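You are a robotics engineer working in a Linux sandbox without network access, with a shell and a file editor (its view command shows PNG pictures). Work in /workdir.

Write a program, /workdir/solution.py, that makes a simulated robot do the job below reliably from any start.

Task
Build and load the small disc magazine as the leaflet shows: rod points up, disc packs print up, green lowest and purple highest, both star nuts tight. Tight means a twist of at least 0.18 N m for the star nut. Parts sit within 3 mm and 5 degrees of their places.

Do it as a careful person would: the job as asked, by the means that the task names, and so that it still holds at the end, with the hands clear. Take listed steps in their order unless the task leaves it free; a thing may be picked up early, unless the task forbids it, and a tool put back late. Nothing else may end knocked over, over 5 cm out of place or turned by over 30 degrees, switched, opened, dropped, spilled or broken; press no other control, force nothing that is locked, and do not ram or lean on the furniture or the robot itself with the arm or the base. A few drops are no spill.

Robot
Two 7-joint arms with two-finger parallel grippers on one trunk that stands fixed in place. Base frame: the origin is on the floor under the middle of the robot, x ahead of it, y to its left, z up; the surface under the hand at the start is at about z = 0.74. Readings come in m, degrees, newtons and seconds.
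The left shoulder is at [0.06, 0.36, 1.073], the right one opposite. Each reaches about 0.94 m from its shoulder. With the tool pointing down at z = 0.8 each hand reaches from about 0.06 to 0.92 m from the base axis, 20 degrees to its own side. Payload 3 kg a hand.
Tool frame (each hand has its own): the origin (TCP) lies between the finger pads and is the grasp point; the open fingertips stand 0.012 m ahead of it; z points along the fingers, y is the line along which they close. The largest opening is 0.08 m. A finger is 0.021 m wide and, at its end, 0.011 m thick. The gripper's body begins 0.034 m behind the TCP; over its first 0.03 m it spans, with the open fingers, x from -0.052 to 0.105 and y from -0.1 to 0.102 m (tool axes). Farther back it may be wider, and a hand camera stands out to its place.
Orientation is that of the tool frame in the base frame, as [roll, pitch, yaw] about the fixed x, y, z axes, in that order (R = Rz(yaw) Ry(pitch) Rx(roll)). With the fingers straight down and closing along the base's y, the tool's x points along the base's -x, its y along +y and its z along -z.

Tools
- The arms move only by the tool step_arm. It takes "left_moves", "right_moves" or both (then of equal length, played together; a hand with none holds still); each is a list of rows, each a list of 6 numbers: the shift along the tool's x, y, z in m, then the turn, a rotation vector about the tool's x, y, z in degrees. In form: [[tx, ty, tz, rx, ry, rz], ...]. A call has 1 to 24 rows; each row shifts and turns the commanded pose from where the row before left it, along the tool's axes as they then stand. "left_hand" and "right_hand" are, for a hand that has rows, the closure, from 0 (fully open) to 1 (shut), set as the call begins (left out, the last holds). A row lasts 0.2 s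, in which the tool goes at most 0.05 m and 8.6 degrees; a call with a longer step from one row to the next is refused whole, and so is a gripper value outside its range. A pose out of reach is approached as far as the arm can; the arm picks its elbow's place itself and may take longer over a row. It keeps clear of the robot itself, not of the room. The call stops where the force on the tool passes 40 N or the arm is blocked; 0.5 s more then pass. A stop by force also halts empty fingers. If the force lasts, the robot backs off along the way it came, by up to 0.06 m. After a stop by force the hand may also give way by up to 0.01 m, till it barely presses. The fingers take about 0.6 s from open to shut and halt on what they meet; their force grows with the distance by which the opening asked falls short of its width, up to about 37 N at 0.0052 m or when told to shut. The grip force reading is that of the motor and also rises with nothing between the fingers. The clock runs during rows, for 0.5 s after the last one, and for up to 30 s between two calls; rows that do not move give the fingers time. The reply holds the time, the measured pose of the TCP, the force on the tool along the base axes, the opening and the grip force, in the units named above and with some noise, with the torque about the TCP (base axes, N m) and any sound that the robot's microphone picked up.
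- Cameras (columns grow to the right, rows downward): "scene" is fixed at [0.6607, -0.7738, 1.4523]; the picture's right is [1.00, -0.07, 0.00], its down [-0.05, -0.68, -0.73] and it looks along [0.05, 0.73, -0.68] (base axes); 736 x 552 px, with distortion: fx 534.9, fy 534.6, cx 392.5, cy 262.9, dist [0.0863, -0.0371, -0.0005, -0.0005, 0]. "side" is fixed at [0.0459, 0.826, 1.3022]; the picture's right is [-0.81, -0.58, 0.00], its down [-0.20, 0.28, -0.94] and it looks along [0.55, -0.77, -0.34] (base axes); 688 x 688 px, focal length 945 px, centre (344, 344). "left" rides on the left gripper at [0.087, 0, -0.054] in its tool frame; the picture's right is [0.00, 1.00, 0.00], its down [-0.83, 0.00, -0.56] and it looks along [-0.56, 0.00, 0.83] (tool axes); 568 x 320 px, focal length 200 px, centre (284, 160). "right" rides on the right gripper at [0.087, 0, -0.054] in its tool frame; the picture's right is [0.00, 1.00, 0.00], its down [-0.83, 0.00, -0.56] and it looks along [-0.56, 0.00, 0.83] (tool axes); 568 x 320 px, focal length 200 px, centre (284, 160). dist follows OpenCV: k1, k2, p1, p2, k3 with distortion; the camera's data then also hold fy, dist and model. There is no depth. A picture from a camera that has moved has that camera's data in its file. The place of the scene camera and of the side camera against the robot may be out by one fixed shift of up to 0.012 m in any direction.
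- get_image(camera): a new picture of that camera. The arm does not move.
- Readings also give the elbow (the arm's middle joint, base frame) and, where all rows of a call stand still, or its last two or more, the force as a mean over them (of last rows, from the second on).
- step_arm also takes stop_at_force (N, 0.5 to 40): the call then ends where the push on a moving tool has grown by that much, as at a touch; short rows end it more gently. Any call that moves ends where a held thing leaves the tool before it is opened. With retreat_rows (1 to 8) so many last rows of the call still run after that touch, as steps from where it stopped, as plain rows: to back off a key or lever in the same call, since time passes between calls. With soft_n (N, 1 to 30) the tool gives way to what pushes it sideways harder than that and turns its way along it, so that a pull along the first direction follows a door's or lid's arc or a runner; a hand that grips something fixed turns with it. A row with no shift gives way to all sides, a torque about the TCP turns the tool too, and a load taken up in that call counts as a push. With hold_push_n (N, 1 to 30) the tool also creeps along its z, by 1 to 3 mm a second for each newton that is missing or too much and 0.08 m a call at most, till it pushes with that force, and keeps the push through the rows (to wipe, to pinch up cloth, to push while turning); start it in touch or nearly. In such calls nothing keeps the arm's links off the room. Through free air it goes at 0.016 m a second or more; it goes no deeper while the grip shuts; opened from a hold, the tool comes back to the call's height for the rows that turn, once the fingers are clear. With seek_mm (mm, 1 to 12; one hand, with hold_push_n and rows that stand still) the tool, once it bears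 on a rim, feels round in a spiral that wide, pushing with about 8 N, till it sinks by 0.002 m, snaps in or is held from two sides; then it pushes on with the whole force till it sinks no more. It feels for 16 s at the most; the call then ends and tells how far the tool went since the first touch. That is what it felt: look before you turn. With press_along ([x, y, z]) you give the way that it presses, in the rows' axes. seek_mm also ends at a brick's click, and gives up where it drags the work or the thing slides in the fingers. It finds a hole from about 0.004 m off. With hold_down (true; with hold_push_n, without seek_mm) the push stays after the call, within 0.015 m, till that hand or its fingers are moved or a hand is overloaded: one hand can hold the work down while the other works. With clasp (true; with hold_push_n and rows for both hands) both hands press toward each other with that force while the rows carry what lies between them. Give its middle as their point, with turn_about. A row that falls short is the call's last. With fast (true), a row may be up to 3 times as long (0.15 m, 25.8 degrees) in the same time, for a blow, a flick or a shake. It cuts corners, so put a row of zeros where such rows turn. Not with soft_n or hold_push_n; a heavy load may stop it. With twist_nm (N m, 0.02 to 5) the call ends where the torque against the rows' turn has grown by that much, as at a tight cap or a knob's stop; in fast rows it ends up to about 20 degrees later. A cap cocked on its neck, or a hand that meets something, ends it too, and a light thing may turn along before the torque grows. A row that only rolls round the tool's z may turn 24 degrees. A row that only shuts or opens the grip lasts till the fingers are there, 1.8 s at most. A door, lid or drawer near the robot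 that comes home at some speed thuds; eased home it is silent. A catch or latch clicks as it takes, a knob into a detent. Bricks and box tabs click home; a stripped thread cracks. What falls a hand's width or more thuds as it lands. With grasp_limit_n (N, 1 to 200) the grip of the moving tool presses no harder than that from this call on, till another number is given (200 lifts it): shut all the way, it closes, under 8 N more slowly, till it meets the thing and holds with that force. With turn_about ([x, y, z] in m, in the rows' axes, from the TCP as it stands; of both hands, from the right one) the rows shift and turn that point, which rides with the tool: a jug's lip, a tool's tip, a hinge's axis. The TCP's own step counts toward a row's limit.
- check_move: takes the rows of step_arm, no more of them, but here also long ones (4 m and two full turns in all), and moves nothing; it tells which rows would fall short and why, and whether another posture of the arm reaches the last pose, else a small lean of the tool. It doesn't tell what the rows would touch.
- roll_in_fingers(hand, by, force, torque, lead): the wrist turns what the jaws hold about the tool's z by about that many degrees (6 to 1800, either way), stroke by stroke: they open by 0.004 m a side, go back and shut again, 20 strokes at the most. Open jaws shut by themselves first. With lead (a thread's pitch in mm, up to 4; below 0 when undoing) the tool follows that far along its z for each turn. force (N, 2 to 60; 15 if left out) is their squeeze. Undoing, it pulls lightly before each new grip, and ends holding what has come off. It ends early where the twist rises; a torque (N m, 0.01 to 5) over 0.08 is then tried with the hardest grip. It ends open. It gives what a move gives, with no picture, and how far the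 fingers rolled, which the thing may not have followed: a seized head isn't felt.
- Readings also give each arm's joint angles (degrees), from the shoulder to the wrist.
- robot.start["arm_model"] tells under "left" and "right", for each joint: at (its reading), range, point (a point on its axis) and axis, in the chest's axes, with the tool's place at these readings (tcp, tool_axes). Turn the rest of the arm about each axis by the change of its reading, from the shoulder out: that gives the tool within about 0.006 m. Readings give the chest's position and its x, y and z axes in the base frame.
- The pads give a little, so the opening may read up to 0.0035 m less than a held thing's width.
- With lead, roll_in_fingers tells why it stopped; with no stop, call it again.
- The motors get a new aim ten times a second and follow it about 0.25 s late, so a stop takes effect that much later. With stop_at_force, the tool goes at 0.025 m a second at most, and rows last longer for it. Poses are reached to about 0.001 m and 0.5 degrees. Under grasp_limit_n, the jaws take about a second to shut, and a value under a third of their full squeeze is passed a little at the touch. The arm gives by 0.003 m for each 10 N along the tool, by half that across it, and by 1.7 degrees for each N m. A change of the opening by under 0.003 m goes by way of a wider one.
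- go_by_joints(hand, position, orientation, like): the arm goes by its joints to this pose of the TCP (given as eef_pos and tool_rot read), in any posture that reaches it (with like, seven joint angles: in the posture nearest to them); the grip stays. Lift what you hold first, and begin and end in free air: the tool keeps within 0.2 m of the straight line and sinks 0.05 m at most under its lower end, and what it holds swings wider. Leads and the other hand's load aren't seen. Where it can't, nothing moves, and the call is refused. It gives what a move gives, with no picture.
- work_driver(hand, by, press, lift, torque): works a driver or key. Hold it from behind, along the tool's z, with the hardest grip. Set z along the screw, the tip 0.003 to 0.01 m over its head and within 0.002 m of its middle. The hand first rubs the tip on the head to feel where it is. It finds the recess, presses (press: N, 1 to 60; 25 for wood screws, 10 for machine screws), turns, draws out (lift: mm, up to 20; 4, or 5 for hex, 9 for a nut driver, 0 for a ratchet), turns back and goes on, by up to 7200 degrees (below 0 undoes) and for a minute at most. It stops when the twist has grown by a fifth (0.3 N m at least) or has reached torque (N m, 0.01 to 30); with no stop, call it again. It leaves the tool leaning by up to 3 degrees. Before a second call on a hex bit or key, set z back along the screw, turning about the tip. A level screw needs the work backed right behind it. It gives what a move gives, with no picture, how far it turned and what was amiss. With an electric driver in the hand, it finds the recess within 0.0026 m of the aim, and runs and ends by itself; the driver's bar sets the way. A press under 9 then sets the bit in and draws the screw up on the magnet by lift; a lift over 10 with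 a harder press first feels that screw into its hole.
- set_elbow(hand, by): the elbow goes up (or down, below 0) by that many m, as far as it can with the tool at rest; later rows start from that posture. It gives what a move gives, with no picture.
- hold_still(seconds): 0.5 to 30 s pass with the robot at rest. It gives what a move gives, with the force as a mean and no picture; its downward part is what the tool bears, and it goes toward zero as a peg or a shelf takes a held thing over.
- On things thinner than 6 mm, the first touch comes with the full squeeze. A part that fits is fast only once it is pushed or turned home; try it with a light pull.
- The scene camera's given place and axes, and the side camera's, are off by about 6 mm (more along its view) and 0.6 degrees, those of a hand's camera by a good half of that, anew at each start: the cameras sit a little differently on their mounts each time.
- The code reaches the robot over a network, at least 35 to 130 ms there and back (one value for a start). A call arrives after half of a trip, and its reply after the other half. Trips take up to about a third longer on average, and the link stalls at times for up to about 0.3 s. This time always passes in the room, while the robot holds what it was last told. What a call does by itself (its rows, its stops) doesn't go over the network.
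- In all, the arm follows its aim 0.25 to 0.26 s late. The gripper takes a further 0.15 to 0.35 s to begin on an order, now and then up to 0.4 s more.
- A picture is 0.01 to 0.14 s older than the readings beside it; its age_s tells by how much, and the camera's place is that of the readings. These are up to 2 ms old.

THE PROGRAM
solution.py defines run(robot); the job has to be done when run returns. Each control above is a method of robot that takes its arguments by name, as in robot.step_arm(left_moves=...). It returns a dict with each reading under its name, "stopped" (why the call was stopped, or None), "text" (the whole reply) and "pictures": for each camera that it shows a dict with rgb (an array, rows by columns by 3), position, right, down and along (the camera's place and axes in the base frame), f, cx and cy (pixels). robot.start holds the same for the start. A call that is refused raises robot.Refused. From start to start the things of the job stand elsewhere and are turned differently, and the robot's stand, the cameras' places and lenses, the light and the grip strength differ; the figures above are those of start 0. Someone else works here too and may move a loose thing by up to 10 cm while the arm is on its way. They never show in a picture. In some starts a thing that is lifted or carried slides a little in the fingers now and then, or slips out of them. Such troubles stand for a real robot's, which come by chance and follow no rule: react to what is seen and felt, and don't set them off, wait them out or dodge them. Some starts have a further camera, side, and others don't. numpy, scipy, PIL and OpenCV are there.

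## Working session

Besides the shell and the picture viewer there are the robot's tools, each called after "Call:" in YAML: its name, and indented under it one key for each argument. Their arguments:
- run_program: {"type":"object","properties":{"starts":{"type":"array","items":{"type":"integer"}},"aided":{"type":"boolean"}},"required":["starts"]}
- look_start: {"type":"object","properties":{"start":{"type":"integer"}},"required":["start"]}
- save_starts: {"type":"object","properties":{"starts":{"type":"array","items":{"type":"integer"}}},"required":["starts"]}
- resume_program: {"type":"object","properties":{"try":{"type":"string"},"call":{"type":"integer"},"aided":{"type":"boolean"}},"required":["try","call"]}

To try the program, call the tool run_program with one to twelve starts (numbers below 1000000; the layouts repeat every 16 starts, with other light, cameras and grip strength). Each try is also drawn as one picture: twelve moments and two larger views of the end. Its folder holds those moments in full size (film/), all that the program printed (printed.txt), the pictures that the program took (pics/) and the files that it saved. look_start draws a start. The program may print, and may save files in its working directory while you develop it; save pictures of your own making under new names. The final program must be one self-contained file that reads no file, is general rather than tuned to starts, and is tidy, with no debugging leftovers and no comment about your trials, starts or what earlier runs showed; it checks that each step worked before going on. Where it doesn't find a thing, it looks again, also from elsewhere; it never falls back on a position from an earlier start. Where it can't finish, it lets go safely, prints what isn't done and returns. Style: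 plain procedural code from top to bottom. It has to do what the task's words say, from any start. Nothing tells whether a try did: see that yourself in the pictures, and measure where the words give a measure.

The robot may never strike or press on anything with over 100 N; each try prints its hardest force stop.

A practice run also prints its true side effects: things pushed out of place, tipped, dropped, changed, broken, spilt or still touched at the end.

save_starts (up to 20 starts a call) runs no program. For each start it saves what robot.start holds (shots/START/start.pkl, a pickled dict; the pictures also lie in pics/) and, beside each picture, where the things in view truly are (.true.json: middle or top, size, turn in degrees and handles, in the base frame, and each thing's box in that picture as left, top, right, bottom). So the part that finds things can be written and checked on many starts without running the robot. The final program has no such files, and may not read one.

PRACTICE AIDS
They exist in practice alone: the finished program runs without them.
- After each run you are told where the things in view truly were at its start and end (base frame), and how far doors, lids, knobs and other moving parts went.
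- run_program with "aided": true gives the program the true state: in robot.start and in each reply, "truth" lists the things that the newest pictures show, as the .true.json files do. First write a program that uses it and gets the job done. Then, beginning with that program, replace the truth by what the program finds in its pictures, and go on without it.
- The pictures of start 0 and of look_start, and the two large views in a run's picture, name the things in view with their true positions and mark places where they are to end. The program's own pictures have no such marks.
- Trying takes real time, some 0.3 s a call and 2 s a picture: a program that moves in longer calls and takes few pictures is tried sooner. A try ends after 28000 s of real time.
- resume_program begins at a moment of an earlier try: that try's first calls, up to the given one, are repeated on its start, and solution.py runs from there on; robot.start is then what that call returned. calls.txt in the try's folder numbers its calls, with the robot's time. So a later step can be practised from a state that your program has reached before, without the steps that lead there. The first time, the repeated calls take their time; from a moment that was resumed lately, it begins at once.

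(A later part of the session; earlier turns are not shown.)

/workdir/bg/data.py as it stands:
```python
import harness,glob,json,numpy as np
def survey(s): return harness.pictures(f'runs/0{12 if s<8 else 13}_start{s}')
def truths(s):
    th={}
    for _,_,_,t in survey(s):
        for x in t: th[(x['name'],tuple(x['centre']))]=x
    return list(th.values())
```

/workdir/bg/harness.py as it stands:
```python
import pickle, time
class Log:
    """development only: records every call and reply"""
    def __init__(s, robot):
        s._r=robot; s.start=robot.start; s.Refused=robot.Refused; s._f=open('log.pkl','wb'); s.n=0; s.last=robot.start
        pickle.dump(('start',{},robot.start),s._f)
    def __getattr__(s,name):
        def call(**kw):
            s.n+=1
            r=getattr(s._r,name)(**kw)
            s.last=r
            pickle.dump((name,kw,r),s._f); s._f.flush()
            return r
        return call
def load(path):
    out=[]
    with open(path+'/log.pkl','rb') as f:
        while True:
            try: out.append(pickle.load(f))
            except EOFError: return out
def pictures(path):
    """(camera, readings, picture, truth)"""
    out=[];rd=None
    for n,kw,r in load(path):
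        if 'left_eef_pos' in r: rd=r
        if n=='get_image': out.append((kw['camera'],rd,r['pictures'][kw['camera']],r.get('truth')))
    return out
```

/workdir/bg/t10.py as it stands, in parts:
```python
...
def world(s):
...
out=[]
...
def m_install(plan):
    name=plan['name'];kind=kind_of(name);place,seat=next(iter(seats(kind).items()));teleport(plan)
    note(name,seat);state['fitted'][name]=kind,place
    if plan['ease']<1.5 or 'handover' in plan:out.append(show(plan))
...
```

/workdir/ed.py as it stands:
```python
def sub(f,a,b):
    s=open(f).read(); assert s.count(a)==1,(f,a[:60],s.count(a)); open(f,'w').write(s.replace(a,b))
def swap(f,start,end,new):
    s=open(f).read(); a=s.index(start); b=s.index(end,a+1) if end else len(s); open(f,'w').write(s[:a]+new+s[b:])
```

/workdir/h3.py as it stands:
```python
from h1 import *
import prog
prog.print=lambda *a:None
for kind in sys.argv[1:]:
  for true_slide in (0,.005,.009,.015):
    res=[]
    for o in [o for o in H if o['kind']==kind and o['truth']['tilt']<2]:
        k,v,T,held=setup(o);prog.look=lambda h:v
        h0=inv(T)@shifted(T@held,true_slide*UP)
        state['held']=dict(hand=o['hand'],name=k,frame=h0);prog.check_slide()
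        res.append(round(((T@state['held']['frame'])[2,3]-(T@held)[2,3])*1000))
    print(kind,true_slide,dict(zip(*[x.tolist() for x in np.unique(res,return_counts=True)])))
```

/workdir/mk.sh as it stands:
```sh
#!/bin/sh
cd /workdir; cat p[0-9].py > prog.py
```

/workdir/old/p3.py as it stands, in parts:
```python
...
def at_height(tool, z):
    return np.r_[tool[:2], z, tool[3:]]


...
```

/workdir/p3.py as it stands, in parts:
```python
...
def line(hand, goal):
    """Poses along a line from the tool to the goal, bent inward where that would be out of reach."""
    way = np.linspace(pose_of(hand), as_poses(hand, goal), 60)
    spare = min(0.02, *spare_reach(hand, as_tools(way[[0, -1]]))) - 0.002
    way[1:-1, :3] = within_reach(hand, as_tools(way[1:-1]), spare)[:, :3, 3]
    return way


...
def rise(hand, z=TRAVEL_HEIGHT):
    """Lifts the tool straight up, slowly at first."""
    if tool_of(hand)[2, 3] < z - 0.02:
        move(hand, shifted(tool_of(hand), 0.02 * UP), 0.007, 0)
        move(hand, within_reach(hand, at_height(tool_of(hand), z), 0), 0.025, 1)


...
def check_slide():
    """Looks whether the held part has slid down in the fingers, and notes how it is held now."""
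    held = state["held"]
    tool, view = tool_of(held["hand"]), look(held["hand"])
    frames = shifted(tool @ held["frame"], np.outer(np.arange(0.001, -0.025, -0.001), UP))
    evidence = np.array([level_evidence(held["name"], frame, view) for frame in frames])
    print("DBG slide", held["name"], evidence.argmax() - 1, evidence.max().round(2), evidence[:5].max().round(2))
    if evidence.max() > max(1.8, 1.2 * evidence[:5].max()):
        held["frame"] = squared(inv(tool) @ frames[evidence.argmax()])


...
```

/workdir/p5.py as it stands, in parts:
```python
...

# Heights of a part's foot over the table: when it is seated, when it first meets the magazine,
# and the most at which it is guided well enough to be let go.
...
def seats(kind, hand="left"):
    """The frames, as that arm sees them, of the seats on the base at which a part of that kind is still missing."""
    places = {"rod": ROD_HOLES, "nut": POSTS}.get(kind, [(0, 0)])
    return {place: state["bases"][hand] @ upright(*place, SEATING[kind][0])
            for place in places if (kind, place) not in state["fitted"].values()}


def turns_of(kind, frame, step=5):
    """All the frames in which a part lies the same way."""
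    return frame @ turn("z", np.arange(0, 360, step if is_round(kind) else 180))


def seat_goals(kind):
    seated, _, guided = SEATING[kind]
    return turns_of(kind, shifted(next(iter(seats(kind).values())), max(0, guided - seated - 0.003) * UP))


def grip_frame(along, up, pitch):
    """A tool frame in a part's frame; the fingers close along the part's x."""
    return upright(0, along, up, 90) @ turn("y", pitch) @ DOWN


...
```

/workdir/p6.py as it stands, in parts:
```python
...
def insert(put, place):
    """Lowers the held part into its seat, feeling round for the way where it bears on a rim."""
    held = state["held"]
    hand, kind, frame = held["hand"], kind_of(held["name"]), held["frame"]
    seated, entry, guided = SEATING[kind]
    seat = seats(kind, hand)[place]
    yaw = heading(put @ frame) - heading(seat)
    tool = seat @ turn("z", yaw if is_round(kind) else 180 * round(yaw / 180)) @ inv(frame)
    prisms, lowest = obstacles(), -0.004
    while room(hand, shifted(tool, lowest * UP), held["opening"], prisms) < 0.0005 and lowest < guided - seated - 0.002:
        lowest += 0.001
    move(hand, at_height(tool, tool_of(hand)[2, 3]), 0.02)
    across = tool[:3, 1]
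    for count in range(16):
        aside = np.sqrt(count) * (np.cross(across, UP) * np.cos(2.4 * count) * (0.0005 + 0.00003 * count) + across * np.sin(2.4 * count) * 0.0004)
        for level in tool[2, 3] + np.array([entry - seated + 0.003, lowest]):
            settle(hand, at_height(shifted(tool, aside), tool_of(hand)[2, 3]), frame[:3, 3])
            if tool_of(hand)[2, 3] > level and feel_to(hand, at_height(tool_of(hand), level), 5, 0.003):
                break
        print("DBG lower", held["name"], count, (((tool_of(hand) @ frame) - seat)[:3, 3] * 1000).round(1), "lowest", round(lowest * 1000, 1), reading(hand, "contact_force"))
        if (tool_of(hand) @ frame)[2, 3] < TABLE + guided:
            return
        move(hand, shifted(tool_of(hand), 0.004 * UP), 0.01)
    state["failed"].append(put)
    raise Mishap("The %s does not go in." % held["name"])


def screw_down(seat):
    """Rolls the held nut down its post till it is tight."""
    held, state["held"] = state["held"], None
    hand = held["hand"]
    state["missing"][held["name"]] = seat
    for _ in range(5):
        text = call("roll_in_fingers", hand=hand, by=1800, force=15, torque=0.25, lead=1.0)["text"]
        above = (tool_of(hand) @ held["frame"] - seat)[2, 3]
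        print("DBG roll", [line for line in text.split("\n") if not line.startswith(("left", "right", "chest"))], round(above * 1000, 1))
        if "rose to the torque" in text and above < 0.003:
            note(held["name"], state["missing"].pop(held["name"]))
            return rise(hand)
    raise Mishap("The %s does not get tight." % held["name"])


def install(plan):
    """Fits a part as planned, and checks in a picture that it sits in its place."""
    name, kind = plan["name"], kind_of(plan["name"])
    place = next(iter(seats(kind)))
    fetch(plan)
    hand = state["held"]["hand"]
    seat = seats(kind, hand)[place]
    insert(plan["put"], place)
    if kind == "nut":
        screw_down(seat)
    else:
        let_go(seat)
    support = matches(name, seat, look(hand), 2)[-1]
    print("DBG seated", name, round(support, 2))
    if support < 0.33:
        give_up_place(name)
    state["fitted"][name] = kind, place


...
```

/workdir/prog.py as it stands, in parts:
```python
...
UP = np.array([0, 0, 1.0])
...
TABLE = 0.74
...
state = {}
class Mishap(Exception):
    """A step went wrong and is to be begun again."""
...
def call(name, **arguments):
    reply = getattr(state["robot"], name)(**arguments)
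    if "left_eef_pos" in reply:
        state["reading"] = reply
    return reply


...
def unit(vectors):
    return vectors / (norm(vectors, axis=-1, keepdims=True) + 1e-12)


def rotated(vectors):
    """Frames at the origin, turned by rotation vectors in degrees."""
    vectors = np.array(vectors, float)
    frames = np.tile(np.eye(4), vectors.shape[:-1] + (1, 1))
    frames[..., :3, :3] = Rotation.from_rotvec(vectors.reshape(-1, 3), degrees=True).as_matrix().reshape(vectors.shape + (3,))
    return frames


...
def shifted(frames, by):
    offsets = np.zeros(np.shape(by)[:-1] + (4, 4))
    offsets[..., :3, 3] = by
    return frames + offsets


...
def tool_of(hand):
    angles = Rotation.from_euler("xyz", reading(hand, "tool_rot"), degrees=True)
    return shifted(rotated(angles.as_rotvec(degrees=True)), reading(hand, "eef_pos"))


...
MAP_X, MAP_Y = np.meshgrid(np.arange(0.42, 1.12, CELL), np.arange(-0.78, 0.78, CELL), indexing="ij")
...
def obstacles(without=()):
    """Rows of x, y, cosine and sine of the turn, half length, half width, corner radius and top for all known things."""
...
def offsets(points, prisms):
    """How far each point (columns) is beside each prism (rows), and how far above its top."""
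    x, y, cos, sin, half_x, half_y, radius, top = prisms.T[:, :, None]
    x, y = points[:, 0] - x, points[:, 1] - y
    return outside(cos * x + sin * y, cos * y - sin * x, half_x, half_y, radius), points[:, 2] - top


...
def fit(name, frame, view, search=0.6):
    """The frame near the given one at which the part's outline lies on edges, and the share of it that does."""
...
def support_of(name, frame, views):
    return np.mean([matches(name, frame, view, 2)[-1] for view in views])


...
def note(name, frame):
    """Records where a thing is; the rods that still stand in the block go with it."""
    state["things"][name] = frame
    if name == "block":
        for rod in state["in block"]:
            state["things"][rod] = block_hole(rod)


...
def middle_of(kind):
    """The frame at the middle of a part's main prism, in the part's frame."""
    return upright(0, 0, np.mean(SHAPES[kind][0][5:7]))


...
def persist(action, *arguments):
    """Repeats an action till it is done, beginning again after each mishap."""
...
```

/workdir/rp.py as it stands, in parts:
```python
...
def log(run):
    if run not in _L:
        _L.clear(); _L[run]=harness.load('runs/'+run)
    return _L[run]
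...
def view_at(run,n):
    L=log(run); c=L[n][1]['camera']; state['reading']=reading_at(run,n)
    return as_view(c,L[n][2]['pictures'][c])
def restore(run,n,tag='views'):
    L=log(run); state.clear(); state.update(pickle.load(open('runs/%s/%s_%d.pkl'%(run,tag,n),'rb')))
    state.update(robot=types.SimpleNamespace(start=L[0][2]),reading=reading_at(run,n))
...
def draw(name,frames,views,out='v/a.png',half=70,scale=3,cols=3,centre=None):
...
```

View /workdir/runs/022_start70/film.png

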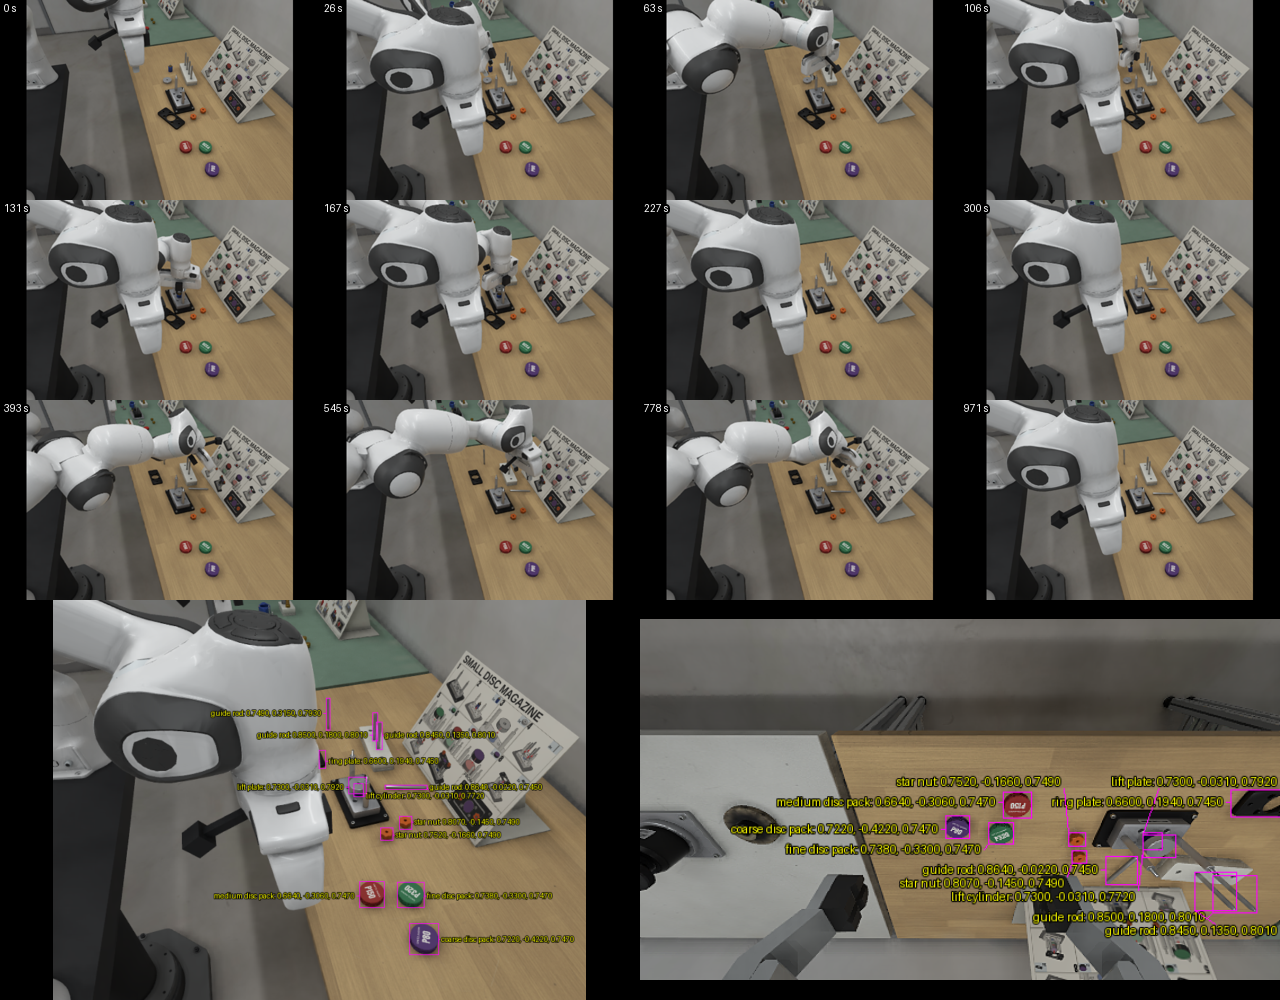

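```bash
cd /workdir && cat t10.py t11.py t12.py; cut -c1-110 v/r2.txt | grep -c . ; grep STUCK v/r2.txt | cut -c1-250; grep -n "nut 2\|plate" runs/022_start75/dbg.txt | cut -c1-170 | grep -v "measure\|supports" | head -70
```

```text
import prog
from prog import *
from data import *
import types,time,sys,pickle,os
np.set_printoptions(suppress=True,linewidth=200,precision=3)
NAME={'cylinder':'lift cylinder','plate':'lift plate','green':'fine disc pack','red':'medium disc pack','purple':'coarse disc pack','ring':'ring plate','nut':'star nut','block':'rod block'}
BY=[-.03,.17,.07,-.03,.07,.07,-.03,-.13,-.03,-.13,.02,.02,-.03,-.03,.02,.07]
def world(s):
    f=f'v/world{s}.pkl'
    if not os.path.exists(f):
        st=harness.load(f'runs/0{12 if s<8 else 13}_start{s}')[0][2]; st=dict(st); st.pop('pictures')
        state.update(robot=types.SimpleNamespace(start=st),reading=st,mounts={})
        views=[]
        for c,rd,p,t in survey(s):
            if c in HANDS: state['reading']=rd; views.append(as_view(c,p))
        map_table(views)
        pickle.dump((st,truths(s),state['bare'],state['far edge']),open(f,'wb'))
    st,T,bare,edge=pickle.load(open(f,'rb'))
    B=upright(.73,BY[s],TABLE)
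    state.clear(); state.update({"robot":types.SimpleNamespace(start=st),"reading":st,"mounts":{},"bases":{'left':B,'right':B},"fitted":{},"missing":{},"held":None,"in block":set(BLOCK_HOLES),"shifted":set(),"failed":[],"things":{'base':B},"bare":bare,"far edge":edge})
    n=0
    for t in T:
        k=[k for k,m in NAME.items() if m==t['name']]
        if not k:continue
        k=k[0];F=upright(*t['centre'][:2],TABLE,t['yaw']+(90 if k=='ring' else 0))
        if k=='nut':n+=1;k='nut %d'%n
        note(k,F)
def show(p):
    if p is None:return None
    h=p['hand'];a=as_poses(h,p['take']);b=as_poses(OTHER[h] if 'handover' in p else h,p['put'])
    return '%s:%s e%.1f l%d y%d>l%d y%d%s'%(p['name'],h[0],p['ease'],norm(a[3:5]).round(),a[5],norm(b[3:5]).round(),b[5],' HO' if 'handover' in p else '')
out=[]
def teleport(plan):
    name=plan['name'];F=state['things'][name]
    if 'handover' in plan: G=plan['put']@inv(plan['handover'][2])
    else: G=plan['put']@squared(inv(plan['take'])@F)
    state['in block'].discard(name);return G
def m_shift(plan):
    if 'pull' in plan:
        note(plan['name'],shifted(state['things'][plan['name']],0.75*plan['pull']));out.append('DRAG %s %s %s %s'%(plan['name'],plan['opening'],plan['pull'].round(2),as_poses(plan['hand'],plan['take'])[3:].round()));return
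    G=at_rest(kind_of(plan['name']),teleport(plan));note(plan['name'],G);state['shifted'].add(plan['name']);out.append('SHIFT '+show(plan)+' to %s'%G[:2,3].round(2))
def m_install(plan):
    name=plan['name'];kind=kind_of(name);place,seat=next(iter(seats(kind).items()));teleport(plan)
    note(name,seat);state['fitted'][name]=kind,place
    if plan['ease']<1.5 or 'handover' in plan:out.append(show(plan))
prog.shift=m_shift;prog.install=m_install;prog.recover=lambda:None
if __name__=='__main__':
  for s in map(int,sys.argv[1:]) if sys.argv[1:] else range(16):
    world(s);t0=time.time();out.clear()
    try:
        for step in range(12):persist(do_step,step)
    except Stuck as e:out.append('STUCK %s'%e)
    print(s,round(time.time()-t0),'; '.join(out),flush=True)
from t10 import *
def upto(s,n=12):
    world(s)
    try:
        for step in range(n):persist(do_step,step)
    except Stuck as e:print(s,e)
def culprit(hand,tool,width,name):
    balls=arm_balls(hand,tool,width);res=[]
    for n in state['things']:
        if n==name:continue
        d=(distances(balls,obstacles(set(state['things'])-{n}))-balls[:,3]).min(0);res.append((d.min(),n,d.argmin()))
    g=leaflet_gap(balls);res.append((g.min(),'leaflet',g.argmin()))
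    d,n,i=min(res);nb=2*len(FINGER)
    return round(float(d)*1000,1),n,'finger' if i<nb else BODY[i-nb].round(3).tolist() if i<nb+len(BODY) else 'arm%d'%(i-nb-len(BODY))
def best_takes(name,width,tips,pitches=range(-65,66,5),rolls=(0,-4,4,-8,8,-12,12,-20,20,-30,30)):
    kind=kind_of(name);F=state['things'][name];prisms=obstacles([name]);res=[]
    for hand in HANDS:
      for pitch in pitches:
        a=np.radians(abs(pitch))
        for roll in rolls:
          tools=turns_of(kind,F)@grip_frame(0,tips+.012*np.cos(a)+.0105*np.sin(a),pitch)@turn('x',roll)
          poses=as_poses(hand,tools);sp=spare_reach(hand,tools);w=np.abs(HANDS[hand]*(poses[:,5]-bearing(hand,poses))+45)
          for i in np.flatnonzero((sp>0)&(w<155)):
            res.append((room(hand,tools[i],width,prisms),hand,pitch,roll,round(poses[i,5]),round(w[i]),round(sp[i]*1000),tools[i]))
    res.sort(key=lambda r:-r[0]);print(name,width,tips,F[:2,3],'base',state['things']['base'][:2,3],len(res))
    for roll in (0,4,8,12,20,30):
      for r in [r for r in res if abs(r[3])==roll][:2]:print('  ',r[1:7],culprit(r[1],r[7],width,name))
if __name__=='__main__':
    world(10);best_takes('cylinder',.016,.0385);best_takes('cylinder',.034,.026)
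    upto(4,9);print({k:v[:2,3] for k,v in state['things'].items()});best_takes('nut 1',.038,.006);best_takes('nut 1',0,.017)
from t10 import *
RANGE={'block':(.71,.85,.08,.42),'ring':(.62,.9,-.54,-.03),'green':(.57,.92,-.35,0),'red':(.56,.93,-.4,.22),'purple':(.58,.9,-.53,.05),'plate':(.56,.9,-.1,.36),'cylinder':(.56,.94,-.2,.32),'nut':(.58,.92,-.54,.26)}
def foot(n,F):
    x,y,hx,hy,r=SHAPES[kind_of(n)][0][:5];p=rim(hx,hy,r)[0];p=np.c_[p,np.zeros(len(p))];return carried(F,np.vstack([p,p/2]))
def random_world(seed):
    rng=np.random.default_rng(seed);s=seed%16;world(s);B=state['things']['base'];state['things']={'base':B}
    for n in LOOSE:
        k=kind_of(n);x0,x1,y0,y1=RANGE[k]
        while True:
            F=upright(rng.uniform(x0,x1),rng.uniform(y0,y1),TABLE,rng.uniform(-125,-50) if k=='block' else rng.uniform(0,180));p=foot(n,F)
            th=state['things']
            if np.hypot(F[0,3]-.06,abs(F[1,3])-.36)>.885 or p[:,0].min()<.54:continue
            if (np.interp(p[:,1],MAP_Y[0],state['far edge'])-p[:,0]).min()<.04:continue
            if distances(p,obstacles(set(th)-{'base'})).min()<.004:continue
            if len(th)>1 and distances(p,obstacles(['base'])).min()<.025:continue
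            note(n,F);break
    bare=np.minimum(MAP_X-.53,state['far edge'][None]-MAP_X);bare=np.minimum(bare,.6-np.abs(MAP_Y))
    d=distances(np.c_[MAP_X.ravel(),MAP_Y.ravel(),np.full(MAP_X.size,TABLE)],obstacles()).min(0).reshape(MAP_X.shape)
    state['bare']=np.maximum(np.minimum(bare,d-.005),0)
if __name__=='__main__':
  for s in range(int(sys.argv[1]),int(sys.argv[2])):
    random_world(s);t0=time.time();out.clear()
    try:
        for step in range(12):persist(do_step,step)
    except Stuck as e:out.append('STUCK %s'%e)
    print(s,round(time.time()-t0),'; '.join(out),flush=True)
48
4 34 STUCK There is no way to take the plate.
17 63 DRAG cylinder 0 [ 0.05 -0.03  0.  ] [  1.  -0. -90.]; DRAG cylinder 0 [0.02 0.03 0.  ] [  1.  -0. -90.]; STUCK There is no way to take the cylinder.
21 100 SHIFT cylinder:l e2.7 l10 y-9>l10 y-50 to [0.62 0.32]; STUCK There is no way to take the plate.
12:[77] DBG plan plate left 2.58 [  0.599   0.284   0.757   0.     -0.    -55.   ] [  0.73    0.019   0.805   0.     -0.    -64.976] False t 146.7
15:[88] DBG grip plate left 0.0486 [ 0.5 -0.  17.2] [0.4, -0.2, 0.2]
16:[90] The plate slipped out of the fingers.
18:[104] DBG search plate [0.599 0.286 0.794] 1.05 [0.6003 0.2848 0.7528] [-0.  0.  1.]
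19:[104] DBG FOUND plate [0.6003 0.2848 0.7528] tilt 0.0 truth [{'centre': [0.6, 0.285, 0.747], 'yaw': -155.0, 'tilt': 0, 'foot_top_z': [0.74, 0.754]}]
20:[104] DBG plan plate left 2.58 [  0.6     0.285   0.757  -0.     -0.    -55.324] [  0.73    0.019   0.805   0.     -0.    -64.976] False t 190.7
23:[112] DBG grip plate left 0.0485 [-0.2 -0.  17. ] [0.1, 0.2, -0.3]
24:[114] The plate slipped out of the fingers.
26:[128] DBG search plate [0.6   0.286 0.793] 1.05 [0.6004 0.2846 0.7528] [-0.  0.  1.]
27:[128] DBG FOUND plate [0.6004 0.2846 0.7528] tilt 0.0 truth [{'centre': [0.6, 0.285, 0.747], 'yaw': -157.0, 'tilt': 0, 'foot_top_z': [0.74, 0.754]}]
28:[128] DBG plan plate left 2.58 [  0.6     0.285   0.757  -0.     -0.    -53.324] [  0.73    0.019   0.805   0.     -0.    -64.976] False t 244.4
31:[133] The plate is not seen where it should be.
33:[147] DBG search plate [0.6   0.285 0.753] 1.03 [0.621  0.369  0.7528] [-0. -0.  1.]
35:[159] DBG search plate [0.621 0.369 0.753] 1.04 [0.6211 0.369  0.7528] [ 0. -0.  1.]
36:[159] DBG FOUND plate [0.6211 0.369  0.7528] tilt 0.0 truth [{'centre': [0.621, 0.369, 0.747], 'yaw': -155.0, 'tilt': 0, 'foot_top_z': [0.74, 0.754]}]
37:[159] DBG plan plate left 2.58 [  0.621   0.369   0.757   0.      0.    -45.473] [  0.73    0.019   0.805   0.     -0.    -64.976] False t 329.2
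40:[167] DBG grip plate left 0.0493 [-0.1  0.  17.3] [0.1, -0.4, 0.1]
41:[170] DBG slide plate 0 3.02 3.02
42:[172] DBG slide plate 0 2.95 2.95
43:[186] DBG lower plate 0 [0.4 0.3 0.8] lowest -3.0 [0.0, -1.3, -0.5]
44:[190] DBG seated plate 0.53
57:[233] DBG plan nut 2 left 0.14 [   0.812    0.061    0.763  -10.338   -7.515 -195.701] [  0.657   0.288   0.763   7.734   6.49  -50.   ] False t 459.3
60:[245] DBG grip nut 2 left 0.0297 [-7.9 -0.  21.7] [0.0, 0.2, 0.1]
61:[248] DBG slide nut 2 1 3.02 3.02
62:[251] DBG slide nut 2 -1 3.0 3.0
144:[548] DBG plan nut 2 left 3.25 [  0.66    0.286   0.76    0.     -0.    -50.065] [  0.73    0.071   0.881   0.     -0.    -69.976] False t 1107.0
147:[556] DBG grip nut 2 left 0.0289 [ 0.1  0.  19.3] [0.8, 0.4, 0.8]
148:[559] DBG slide nut 2 4 2.94 2.57
149:[561] DBG slide nut 2 4 3.12 2.74
150:[568] DBG lower nut 2 0 [-0.4 -0.1 10.7] lowest -4.0 [-0.1, 0.2, 0.4]
151:[575] DBG lower nut 2 1 [-0.4  0.4 11.2] lowest -4.0 [0.0, 0.1, -0.9]
152:[584] DBG lower nut 2 2 [-0.4  0.3 11.3] lowest -4.0 [1.0, 0.4, -0.5]
153:[590] DBG lower nut 2 3 [-0.3  0.1 11.4] lowest -4.0 [-0.6, -0.6, -0.7]
154:[597] DBG lower nut 2 4 [-0.4  0.4 11.4] lowest -4.0 [0.4, -0.6, -0.5]
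155:[600] DBG lower nut 2 5 [ 0.1 -0.8 12.4] lowest -4.0 [-0.6, -0.1, -0.4]
156:[603] DBG lower nut 2 6 [ 1.2  0.7 12.6] lowest -4.0 [-0.5, 0.2, 0.1]
157:[606] DBG lower nut 2 7 [-0.4  0.4 12.2] lowest -4.0 [1.5, -1.0, -1.3]
158:[619] DBG lower nut 2 8 [ 0.7 -1.7 11.8] lowest -4.0 [-1.9, 3.0, 2.1]
159:[622] DBG lower nut 2 9 [-0.1  1.9 12.6] lowest -4.0 [0.4, 0.4, 0.4]
160:[635] DBG lower nut 2 10 [ 0.2 -1.4 11.7] lowest -4.0 [0.3, -0.2, -0.3]
161:[642] DBG lower nut 2 11 [ 0.2 -1.  11.8] lowest -4.0 [-0.9, -2.0, 1.2]
162:[647] DBG lower nut 2 12 [-1.3  1.9 12.6] lowest -4.0 [0.8, 0.5, 0.3]
163:[650] DBG lower nut 2 13 [ 0.6 -2.1 12.1] lowest -4.0 [-3.1, 2.3, 1.6]
164:[657] DBG lower nut 2 14 [ 0.8  2.8 12.9] lowest -4.0 [-0.2, -0.7, -0.1]
165:[664] DBG lower nut 2 15 [-0.2 -0.5 12.6] lowest -4.0 [3.5, -1.3, -1.2]
166:[665] The nut 2 does not go in.
167:[666] DBG slide nut 2 7 3.33 1.56
168:[667] The nut 2 slipped out of the fingers.
171:[683] DBG search nut 2 [ 0.615 -0.165  0.792] 0.95 [ 0.6161 -0.1644  0.7519] [-0.  0.  1.]
172:[683] DBG FOUND nut 2 [ 0.6161 -0.1644  0.7519] tilt 0.0 truth [{'centre': [0.616, -0.165, 0.749], 'yaw': -45.0, 'tilt': 0, 'foot_top_z': [0.74, 0.758]}]
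173:[683] DBG plan nut 2 left 3.25 [  0.616  -0.164   0.76   -0.     -0.    -90.543] [  0.73    0.071   0.881   0.     -0.    -39.976] False t 1279.1
176:[697] DBG grip nut 2 left 0.0283 [ 0.5 -0.  19.9] [0.0, 0.4, 0.0]
177:[700] DBG slide nut 2 0 2.51 2.51
178:[702] DBG slide nut 2 1 2.85 2.85
179:[713] DBG lower nut 2 0 [-0.3  0.   6.6] lowest -4.0 [0.9, 0.0, 0.5]
183:[719] DBG seated nut 2 0.74
```

```bash
cd /workdir && grep -H "DBG slide" runs/022_*/dbg.txt | awk '{n=NF; if ($(n-2)>=3) print}' | cut -c6-120; echo; grep -H "INJECT\|FOUND" runs/02[01]_*/dbg.txt | sed 's/runs.//; s/dbg.txt//; s/DBG //; s/foot_top_z.*//' | cut -c1-190 | head -90
```

```text
022_start67/dbg.txt:[369] DBG slide nut 1 4 3.19 3.06
022_start67/dbg.txt:[460] DBG slide nut 1 5 3.34 2.02
022_start67/dbg.txt:[479] DBG slide nut 1 4 3.25 2.97
022_start67/dbg.txt:[594] DBG slide nut 1 7 3.6 1.75
022_start69/dbg.txt:[50] DBG slide cylinder 3 2.39 2.39
022_start69/dbg.txt:[102] DBG slide ring 3 2.43 2.43
022_start69/dbg.txt:[210] DBG slide rod 3 3 2.35 2.35
022_start72/dbg.txt:[205] DBG slide rod 3 24 1.87 1.75
022_start75/dbg.txt:[559] DBG slide nut 2 4 2.94 2.57
022_start75/dbg.txt:[561] DBG slide nut 2 4 3.12 2.74
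022_start75/dbg.txt:[666] DBG slide nut 2 7 3.33 1.56

020_start49/:[56] INJECT cylinder  [0.7294, 0.1692, 0.8212] 0.0
020_start49/:[70] FOUND cylinder [0.7316 0.1697 0.7774] tilt 180.0 truth [{'centre': [0.73, 0.17, 0.772], 'yaw': 43.0, 'tilt': 0, '
020_start49/:[105] FOUND cylinder [0.7304 0.1696 0.7655] tilt 0.0 truth [{'centre': [0.73, 0.17, 0.772], 'yaw': 43.0, 'tilt': 0, '
020_start49/:[193] INJECT nut 1  [0.6145, 0.3327, 0.7723] 0.0
020_start49/:[207] FOUND nut 1 [0.6159 0.331  0.7519] tilt 0.0 truth [{'centre': [0.616, 0.331, 0.749], 'yaw': 78.0, 'tilt': 0, '
020_start49/:[246] INJECT rod 2  [0.7885, 0.3923, 0.9502] 0.0001
020_start49/:[258] FOUND rod 2 [0.7882 0.3929 0.797 ] tilt 180.0 truth [{'centre': [0.788, 0.393, 0.801], 'yaw': -87.0, 'tilt': 0, '
020_start50/:[58] FOUND nut 1 [0.6042 0.0024 0.7519] tilt 0.0 truth [{'centre': [0.604, 0.002, 0.749], 'yaw': 130.0, 'tilt': 0, '
020_start50/:[78] FOUND green [ 0.6493 -0.0765  0.7469] tilt 0.0 truth [{'centre': [0.649, -0.077, 0.747], 'yaw': -142.0, 'tilt': 0, '
020_start50/:[100] FOUND plate [0.661  0.3502 0.7528] tilt 0.0 truth [{'centre': [0.66, 0.35, 0.747], 'yaw': 102.0, 'tilt': 0, '
020_start50/:[121] FOUND ring [ 0.6599 -0.3187  0.7446] tilt 0.0 truth [{'centre': [0.66, -0.319, 0.745], 'yaw': -111.0, 'tilt': 0, '
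020_start50/:[143] FOUND nut 2 [0.6944 0.2364 0.7546] tilt 52.3 truth [{'centre': [0.696, 0.238, 0.753], 'yaw': 61.0, 'tilt': 49, '
020_start50/:[166] FOUND red [0.6204 0.102  0.7469] tilt 0.0 truth [{'centre': [0.62, 0.103, 0.747], 'yaw': -61.0, 'tilt': 0, '
020_start50/:[186] FOUND cylinder [0.5897 0.2767 0.7525] tilt 90.0 truth [{'centre': [0.596, 0.273, 0.753], 'yaw': 61.0, 'tilt': 90, '
020_start52/:[85] FOUND plate [ 0.8051 -0.0544  0.7528] tilt 0.0 truth [{'centre': [0.805, -0.054, 0.747], 'yaw': 130.0, 'tilt': 0, '
020_start53/:[55] INJECT cylinder  [0.7301, 0.0707, 0.8202] 0.0002
020_start53/:[69] FOUND cylinder [0.7301 0.0695 0.7655] tilt 0.0 truth [{'centre': [0.73, 0.07, 0.772], 'yaw': -154.0, 'tilt': 0, '
020_start53/:[112] INJECT ring  [0.636, 0.264, 0.7915] 0.0
020_start53/:[126] FOUND ring [0.6156 0.2986 0.7446] tilt 0.0 truth [{'centre': [0.616, 0.299, 0.745], 'yaw': 120.0, 'tilt': 0, '
020_start53/:[140] FOUND rod 1 [0.8169 0.2466 0.797 ] tilt 180.0 truth [{'centre': [0.817, 0.247, 0.801], 'yaw': -120.0, 'tilt': 0, '
020_start54/:[68] FOUND cylinder [0.7793 0.2934 0.7565] tilt 0.0 truth [{'centre': [0.779, 0.293, 0.764], 'yaw': 178.0, 'tilt': 0, '
020_start54/:[89] INJECT cylinder wild [0.7588, 0.1592, 0.9176] 0.0
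020_start54/:[113] FOUND cylinder [0.7214 0.2193 0.7525] tilt 90.0 truth [{'centre': [0.718, 0.225, 0.753], 'yaw': -148.0, 'tilt': 90, '
020_start54/:[181] FOUND cylinder [0.7274 0.3127 0.7525] tilt 90.0 truth [{'centre': [0.723, 0.317, 0.753], 'yaw': -137.0, 'tilt': 90, '
020_start55/:[111] INJECT rod 3  [0.7477, -0.1046, 0.872] 0.0
020_start55/:[138] FOUND rod 3 [ 0.701  -0.1469  0.7688] tilt 90.0 truth [{'centre': [0.698, -0.095, 0.773], 'yaw': -96.0, 'tilt': 90, '
020_start56/:[92] INJECT plate  [0.7299, -0.0296, 0.8177] 0.0
020_start56/:[107] FOUND plate [ 0.7297 -0.0301  0.7975] tilt 0.0 truth [{'centre': [0.73, -0.031, 0.792], 'yaw': 125.0, 'tilt': 0, '
020_start56/:[129] INJECT green  [0.6138, 0.0909, 0.77] 0.0002
020_start56/:[143] FOUND green [0.6146 0.0913 0.7469] tilt 0.0 truth [{'centre': [0.614, 0.091, 0.747], 'yaw': -117.0, 'tilt': 0, '
020_start56/:[189] INJECT nut 2 wild [0.6847, 0.3022, 0.9075] 0.0
020_start56/:[203] FOUND nut 2 [0.692  0.2841 0.7519] tilt 0.0 truth [{'centre': [0.692, 0.284, 0.749], 'yaw': 12.0, 'tilt': 0, '
020_start56/:[248] INJECT rod 3  [0.8336, 0.224, 0.854] 0.0088
020_start56/:[360] FOUND rod 3 [0.6917 0.1778 0.745 ] tilt 90.0 truth [{'centre': [0.693, 0.181, 0.745], 'yaw': -2.0, 'tilt': 90, '
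020_start56/:[376] FOUND rod 3 [0.6947 0.1779 0.745 ] tilt 90.0 truth [{'centre': [0.693, 0.181, 0.745], 'yaw': -2.0, 'tilt': 90, '
020_start56/:[437] FOUND rod 3 [ 0.9827 -0.2796  0.8092] tilt 90.0 truth [{'centre': [0.748, -0.005, 0.801], 'yaw': -81.0, 'tilt': 0, '
020_start57/:[136] FOUND plate [ 0.568  -0.13    0.7552] tilt 5.9 truth [{'centre': [0.569, -0.131, 0.747], 'yaw': 138.0, 'tilt': 0, '
020_start57/:[215] FOUND ring [ 0.8643 -0.2134  0.7446] tilt 0.0 truth [{'centre': [0.864, -0.214, 0.745], 'yaw': 114.0, 'tilt': 0, '
020_start57/:[360] FOUND rod 3 [ 0.6904 -0.1148  0.7664] tilt 90.0 truth [{'centre': [0.699, -0.055, 0.753], 'yaw': -68.0, 'tilt': 90, '
020_start57/:[457] FOUND rod 3 [ 1.0097 -0.2536  0.7582] tilt 90.0 truth [{'centre': [0.748, -0.156, 0.801], 'yaw': -110.0, 'tilt': 0, '
020_start60/:[52] INJECT cylinder wild [0.728, -0.0313, 0.8973] 0.0
020_start60/:[66] FOUND cylinder [ 0.7387 -0.0357  0.7808] tilt 90.0 truth [{'centre': [0.735, -0.042, 0.781], 'yaw': -30.0, 'tilt': 90, '
020_start62/:[139] FOUND nut 2 [ 0.7441 -0.1524  0.7519] tilt 0.0 truth [{'centre': [0.745, -0.153, 0.749], 'yaw': -47.0, 'tilt': 0, '
020_start62/:[156] INJECT rod 4  [0.8082, 0.3303, 0.8924] 0.0
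020_start62/:[170] FOUND rod 4 [0.8081 0.3314 0.797 ] tilt 180.0 truth [{'centre': [0.808, 0.331, 0.801], 'yaw': -76.0, 'tilt': 0, '
020_start62/:[365] FOUND rod 4 [0.7012 0.0123 0.7682] tilt 90.0 truth [{'centre': [0.643, 0.226, 0.745], 'yaw': 2.0, 'tilt': 90, '
```

```bash
cd /workdir && cat > /tmp/e3.py <<'EOF'
from ed import *
swap('p5.py','# Heights of a part\'s foot over the table','TALL =','''# Heights of a part's foot over the table: when it is seated, the most from which it may be left to sink into its seat,
# the most at which it has passed every rim, and the height at which it first meets one.
SEATING = {"cylinder": (0.008, 0.012, 0.022, 0.0275), "plate": (0.045, 0.048, 0.054, 0.057), "rod": (0.008, 0.011, 0.02, 0.0275),
           "green": (0.059, 0.064, 0.069, 0.114), "red": (0.074, 0.076, 0.084, 0.114), "purple": (0.089, 0.09, 0.099, 0.114),
           "ring": (0.105, 0.105, 0.111, 0.122), "nut": (0.115, 0.121, 0.132, 0.122)}
''')
swap('p5.py','def seat_goals(kind):','def grip_frame','''def seat_goals(kind):
    return turns_of(kind, at_height(next(iter(seats(kind).values())), TABLE + SEATING[kind][1]))


''')
sub('p6.py','seated, entry, guided = SEATING[kind]','seated, loose, guided, entry = SEATING[kind]')
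sub('p6.py','lowest < guided - seated - 0.002','lowest < loose - seated + 0.001')
swap('p6.py','def screw_down(seat):','def install(','''def screw_down(seat):
    """Rolls the held nut down its post till it is tight."""
    held, state["held"] = state["held"], None
    hand = held["hand"]
    state["missing"][held["name"]] = seat
    begin = tool_of(hand)[2, 3]
    for _ in range(5):
        text = call("roll_in_fingers", hand=hand, by=1800, force=15, torque=0.25, lead=1.0)["text"]
        sunk = begin - tool_of(hand)[2, 3]
        print("DBG roll", [line for line in text.split("\\n") if not line.startswith(("left", "right", "chest"))], round(sunk * 1000, 1))
        if "rose to the torque" in text and sunk > 0.0035:
            note(held["name"], state["missing"].pop(held["name"]))
            return rise(hand)
    raise Mishap("The %s does not get tight." % held["name"])


''')
sub('p3.py','evidence[:5].max().round(2))','evidence[:3].max().round(2))')
sub('p3.py','if evidence.max() > max(1.8, 1.2 * evidence[:5].max()):','if evidence.max() > max(2, 1.2 * evidence[:3].max()):')
EOF
python /tmp/e3.py && ./mk.sh && grep -h "DBG roll" runs/022_start6[4-6]/dbg.txt | cut -c1-420 | head -12; python h3.py rod cylinder ring nut
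```

```text
[587] DBG roll ['time: 1037.2', 'fingers rolled: 1060.0', 'strokes: 7'] 4.1
[588] DBG roll ['time: 1100.5', 'fingers rolled: 900.0', 'strokes: 6'] 1.9
[589] DBG roll ['time: 1168.6', 'fingers rolled: 381.0', 'strokes: 8'] 0.9
[590] DBG roll ['time: 1184.8', 'fingers rolled: 63.0', 'strokes: 3', 'stopped: the twist at the wrist rose to the torque asked for'] 1.1
[623] DBG roll ['time: 1288.1', 'fingers rolled: 1050.0', 'strokes: 7'] 3.6
[624] DBG roll ['time: 1351.1', 'fingers rolled: 900.0', 'strokes: 6'] 1.3
[625] DBG roll ['time: 1406.1', 'fingers rolled: 294.0', 'strokes: 7', 'stopped: the twist at the wrist rose to the torque asked for'] 1.7
[523] DBG roll ['time: 1033.8', 'fingers rolled: 1020.0', 'strokes: 7'] 3.5
[524] DBG roll ['time: 1099.7', 'fingers rolled: 900.0', 'strokes: 6'] 0.2
[525] DBG roll ['time: 1144.9', 'fingers rolled: 245.0', 'strokes: 5', 'stopped: the twist at the wrist rose to the torque asked for'] -0.2
[553] DBG roll ['time: 1246.3', 'fingers rolled: 1030.0', 'strokes: 7'] 3.7
[554] DBG roll ['time: 1311.3', 'fingers rolled: 900.0', 'strokes: 6'] 0.5
rod 0 {0: 102}
rod 0.005 {-2: 1, -1: 20, 0: 41, 1: 6, 2: 2, 5: 32}
rod 0.009 {-2: 1, -1: 21, 0: 51, 1: 6, 2: 4, 3: 1, 5: 1, 9: 17}
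rod 0.015 {-2: 1, -1: 21, 0: 51, 1: 6, 2: 4, 3: 1, 5: 1, 15: 17}
cylinder 0 {0: 30}
cylinder 0.005 {-3: 3, -2: 11, -1: 11, 0: 3, 5: 2}
cylinder 0.009 {-3: 3, -2: 11, -1: 11, 0: 3, 9: 2}
cylinder 0.015 {-3: 3, -2: 11, -1: 11, 0: 3, 15: 2}
ring 0 {0: 18}
ring 0.005 {0: 15, 1: 3}
ring 0.009 {0: 15, 1: 3}
ring 0.015 {0: 15, 1: 3}
nut 0 {0: 32}
nut 0.005 {-1: 6, 0: 22, 1: 4}
nut 0.009 {-1: 6, 0: 22, 1: 4}
nut 0.015 {-1: 6, 0: 22, 1: 4}
```

```bash
cd /workdir && cat > t17.py <<'EOF'
"""synthetic resting poses of a dropped rod on real layouts"""
from t10 import *
import copy
def rod_state(s,k):
    f=f'v/rodstate{s}_{k}.pkl'
    world(s)
    if not os.path.exists(f):
        for step in range(2):persist(do_step,step)
        for j in range(4):
            keep={}
            def grab(plan):
                keep.update(st=copy.deepcopy({a:b for a,b in state.items() if a in('things','fitted','in block','shifted')}),name=plan['name'],seat=next(iter(seats('rod').values())));m_install(plan)
            prog.install=grab;persist(do_step,2+j);prog.install=m_install
            pickle.dump(keep,open(f'v/rodstate{s}_{j}.pkl','wb'))
    keep=pickle.load(open(f,'rb'));state.update(keep['st']);return keep['name'],keep['seat']
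def drop(seed):
    rng=np.random.default_rng(seed);s=seed%16;k=int(rng.integers(4));name,seat=rod_state(s,k)
    home=state['things'].pop(name);state['in block'].discard(name);prisms=obstacles()
    while True:
        t=rng.uniform(.1,1);p=home[:2,3]*(1-t)+seat[:2,3]*t;a=rng.uniform(0,2*np.pi);d=np.array([np.cos(a),np.sin(a)])
        m=p+d*rng.uniform(0,.06)+np.array([-d[1],d[0]])*rng.normal()*.035
        u=np.linspace(-.053,.053,41);pts=np.c_[m+u[:,None]*d,np.full(41,TABLE)]
        side,_=offsets(pts,prisms);h=np.where(side<.0045,prisms[:,-1:]-.0007,TABLE).max(0)
        if h.max()>TABLE+.03 or (np.interp(pts[:,1],MAP_Y[0],state['far edge'])-pts[:,0]).min()<.008 or pts[:,0].min()<.54:continue
        slopes=np.linspace(-.6,.6,121);z=(h[None]-slopes[:,None]*u).max(1);i=np.argmin(z+1e-4*np.abs(slopes))
        axis=unit(np.r_[d,slopes[i]]);M=shifted(rotated(180*unit(axis+UP)),(*m,z[i]+.005/np.hypot(*axis[:2])))
        F=M@inv(middle_of('rod'))
        if h.max()>TABLE+.001 and rng.random()<.6:continue
        note(name,F);return name,k,'flat' if h.max()<TABLE+.001 else 'on%d'%round((z[i]-TABLE)*1000)
if __name__=='__main__':
  for seed in (range(int(sys.argv[1]),int(sys.argv[2])) if len(sys.argv)==3 else map(int,sys.argv[2:])):
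    name,k,how=drop(seed);M=state['things'][name]@middle_of('rod');t0=time.time();out.clear()
    try:persist(do_step,2+k)
    except Stuck as e:out.append('STUCK %s'%e)
    print(seed,k,how,(M-state['things']['base'])[:2,3].round(2),M[:2,2].round(1),round(time.time()-t0),'; '.join(out),flush=True)
EOF
mkdir -p bg1 && cp prog.py t10.py t17.py data.py harness.py bg1/ && cd bg1 && ln -sfn ../v v && ln -sfn ../runs runs && ln -sfn ../shots shots && (OMP_NUM_THREADS=1 nohup python t17.py 0 48 > ../v/r3.txt 2>&1 &); sleep 300; cat /workdir/v/r3.txt | cut -c1-250
```

```text
0 3 on4 [0.1  0.08] [1.  0.3] 13 DRAG rod 4 0.08 [-0.03  0.05  0.  ] [   3.   -5. -120.]; rod 4:l e0.9 l4 y14>l0 y135 HO
1 1 on27 [0.09 0.26] [ 1.  -0.2] 13 DRAG rod 2 0 [-0.06 -0.02  0.  ] [  1.   0. -75.]; rod 2:l e0.4 l23 y-12>l20 y25 HO
2 3 on27 [0.1  0.18] [ 0.4 -0.9] 15 DRAG rod 2 0 [-0.08  0.04  0.  ] [ -1.  -1. -45.]; rod 2:l e0.4 l17 y-66>l0 y135 HO
3 3 flat [0.07 0.08] [ 0.3 -0.9] 3 rod 4:l e0.7 l20 y-71>l0 y135 HO
4 2 on27 [-0.    0.12] [0.5 0.9] 4 rod 1:l e0.2 l23 y64>l0 y45 HO
5 2 flat [0.05 0.13] [-0.8  0.5] 18 DRAG rod 2 0 [-0.06  0.06  0.  ] [  1.  -0. -90.]; DRAG rod 2 0 [-0.02  0.09  0.  ] [ -1.  -1. -45.]; rod 2:l e1.3 l20 y-32>l0 y44 HO
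6 1 on27 [0.1  0.16] [-0.7  0.7] 12 rod 2:l e-0.5 l40 y-48>l50 y-130
7 3 on11 [-0.03  0.07] [-0.9 -0.3] 32 rod 3:l e0.8 l36 y-160>l50 y-15
8 2 flat [0.04 0.14] [-0.8 -0.5] 17 DRAG rod 3 0 [-0.06  0.06  0.  ] [   1.   -0. -105.]; rod 3:l e1.2 l20 y32>l0 y44 HO
```

```bash
cd /workdir && cat v/r3.txt | cut -c1-250 | tail -n +10; cat > /tmp/a.py <<'EOF'
from rp import *
run='022_start70'
print(sorted(glob.glob('runs/%s/*.pkl'%run)))
restore(run,176,'step');L=log(run)
F=state['things']['rod 4'];v=view_at(run,180);v['raw']=L[180][2]['pictures']['right']['rgb']
G,s=fit('rod 4',F,v);print(s,support_of('rod 4',F,[v]),(G-F)[:3,3])
draw('rod 4',[F,G],[v],half=60,scale=6,cols=1)
EOF
PYTHONPATH=. python /tmp/a.py
```

```text
9 1 on7 [0.01 0.08] [-1.   0.1] 25 DRAG rod 3 0.08 [-0.09  0.02  0.  ] [-29. -28. 135.]; rod 3:l e0.7 l0 y-185>l0 y59 HOTraceback (most recent call last):
  File "/tmp/a.py", line 1, in <module>
    from rp import *
  File "/workdir/rp.py", line 2, in <module>
    import prog, pickle, types, glob, numpy as np, cv2, harness
  File "/workdir/prog.py", line 6, in <module>
    import cv2
ModuleNotFoundError: No module named 'cv2'
```

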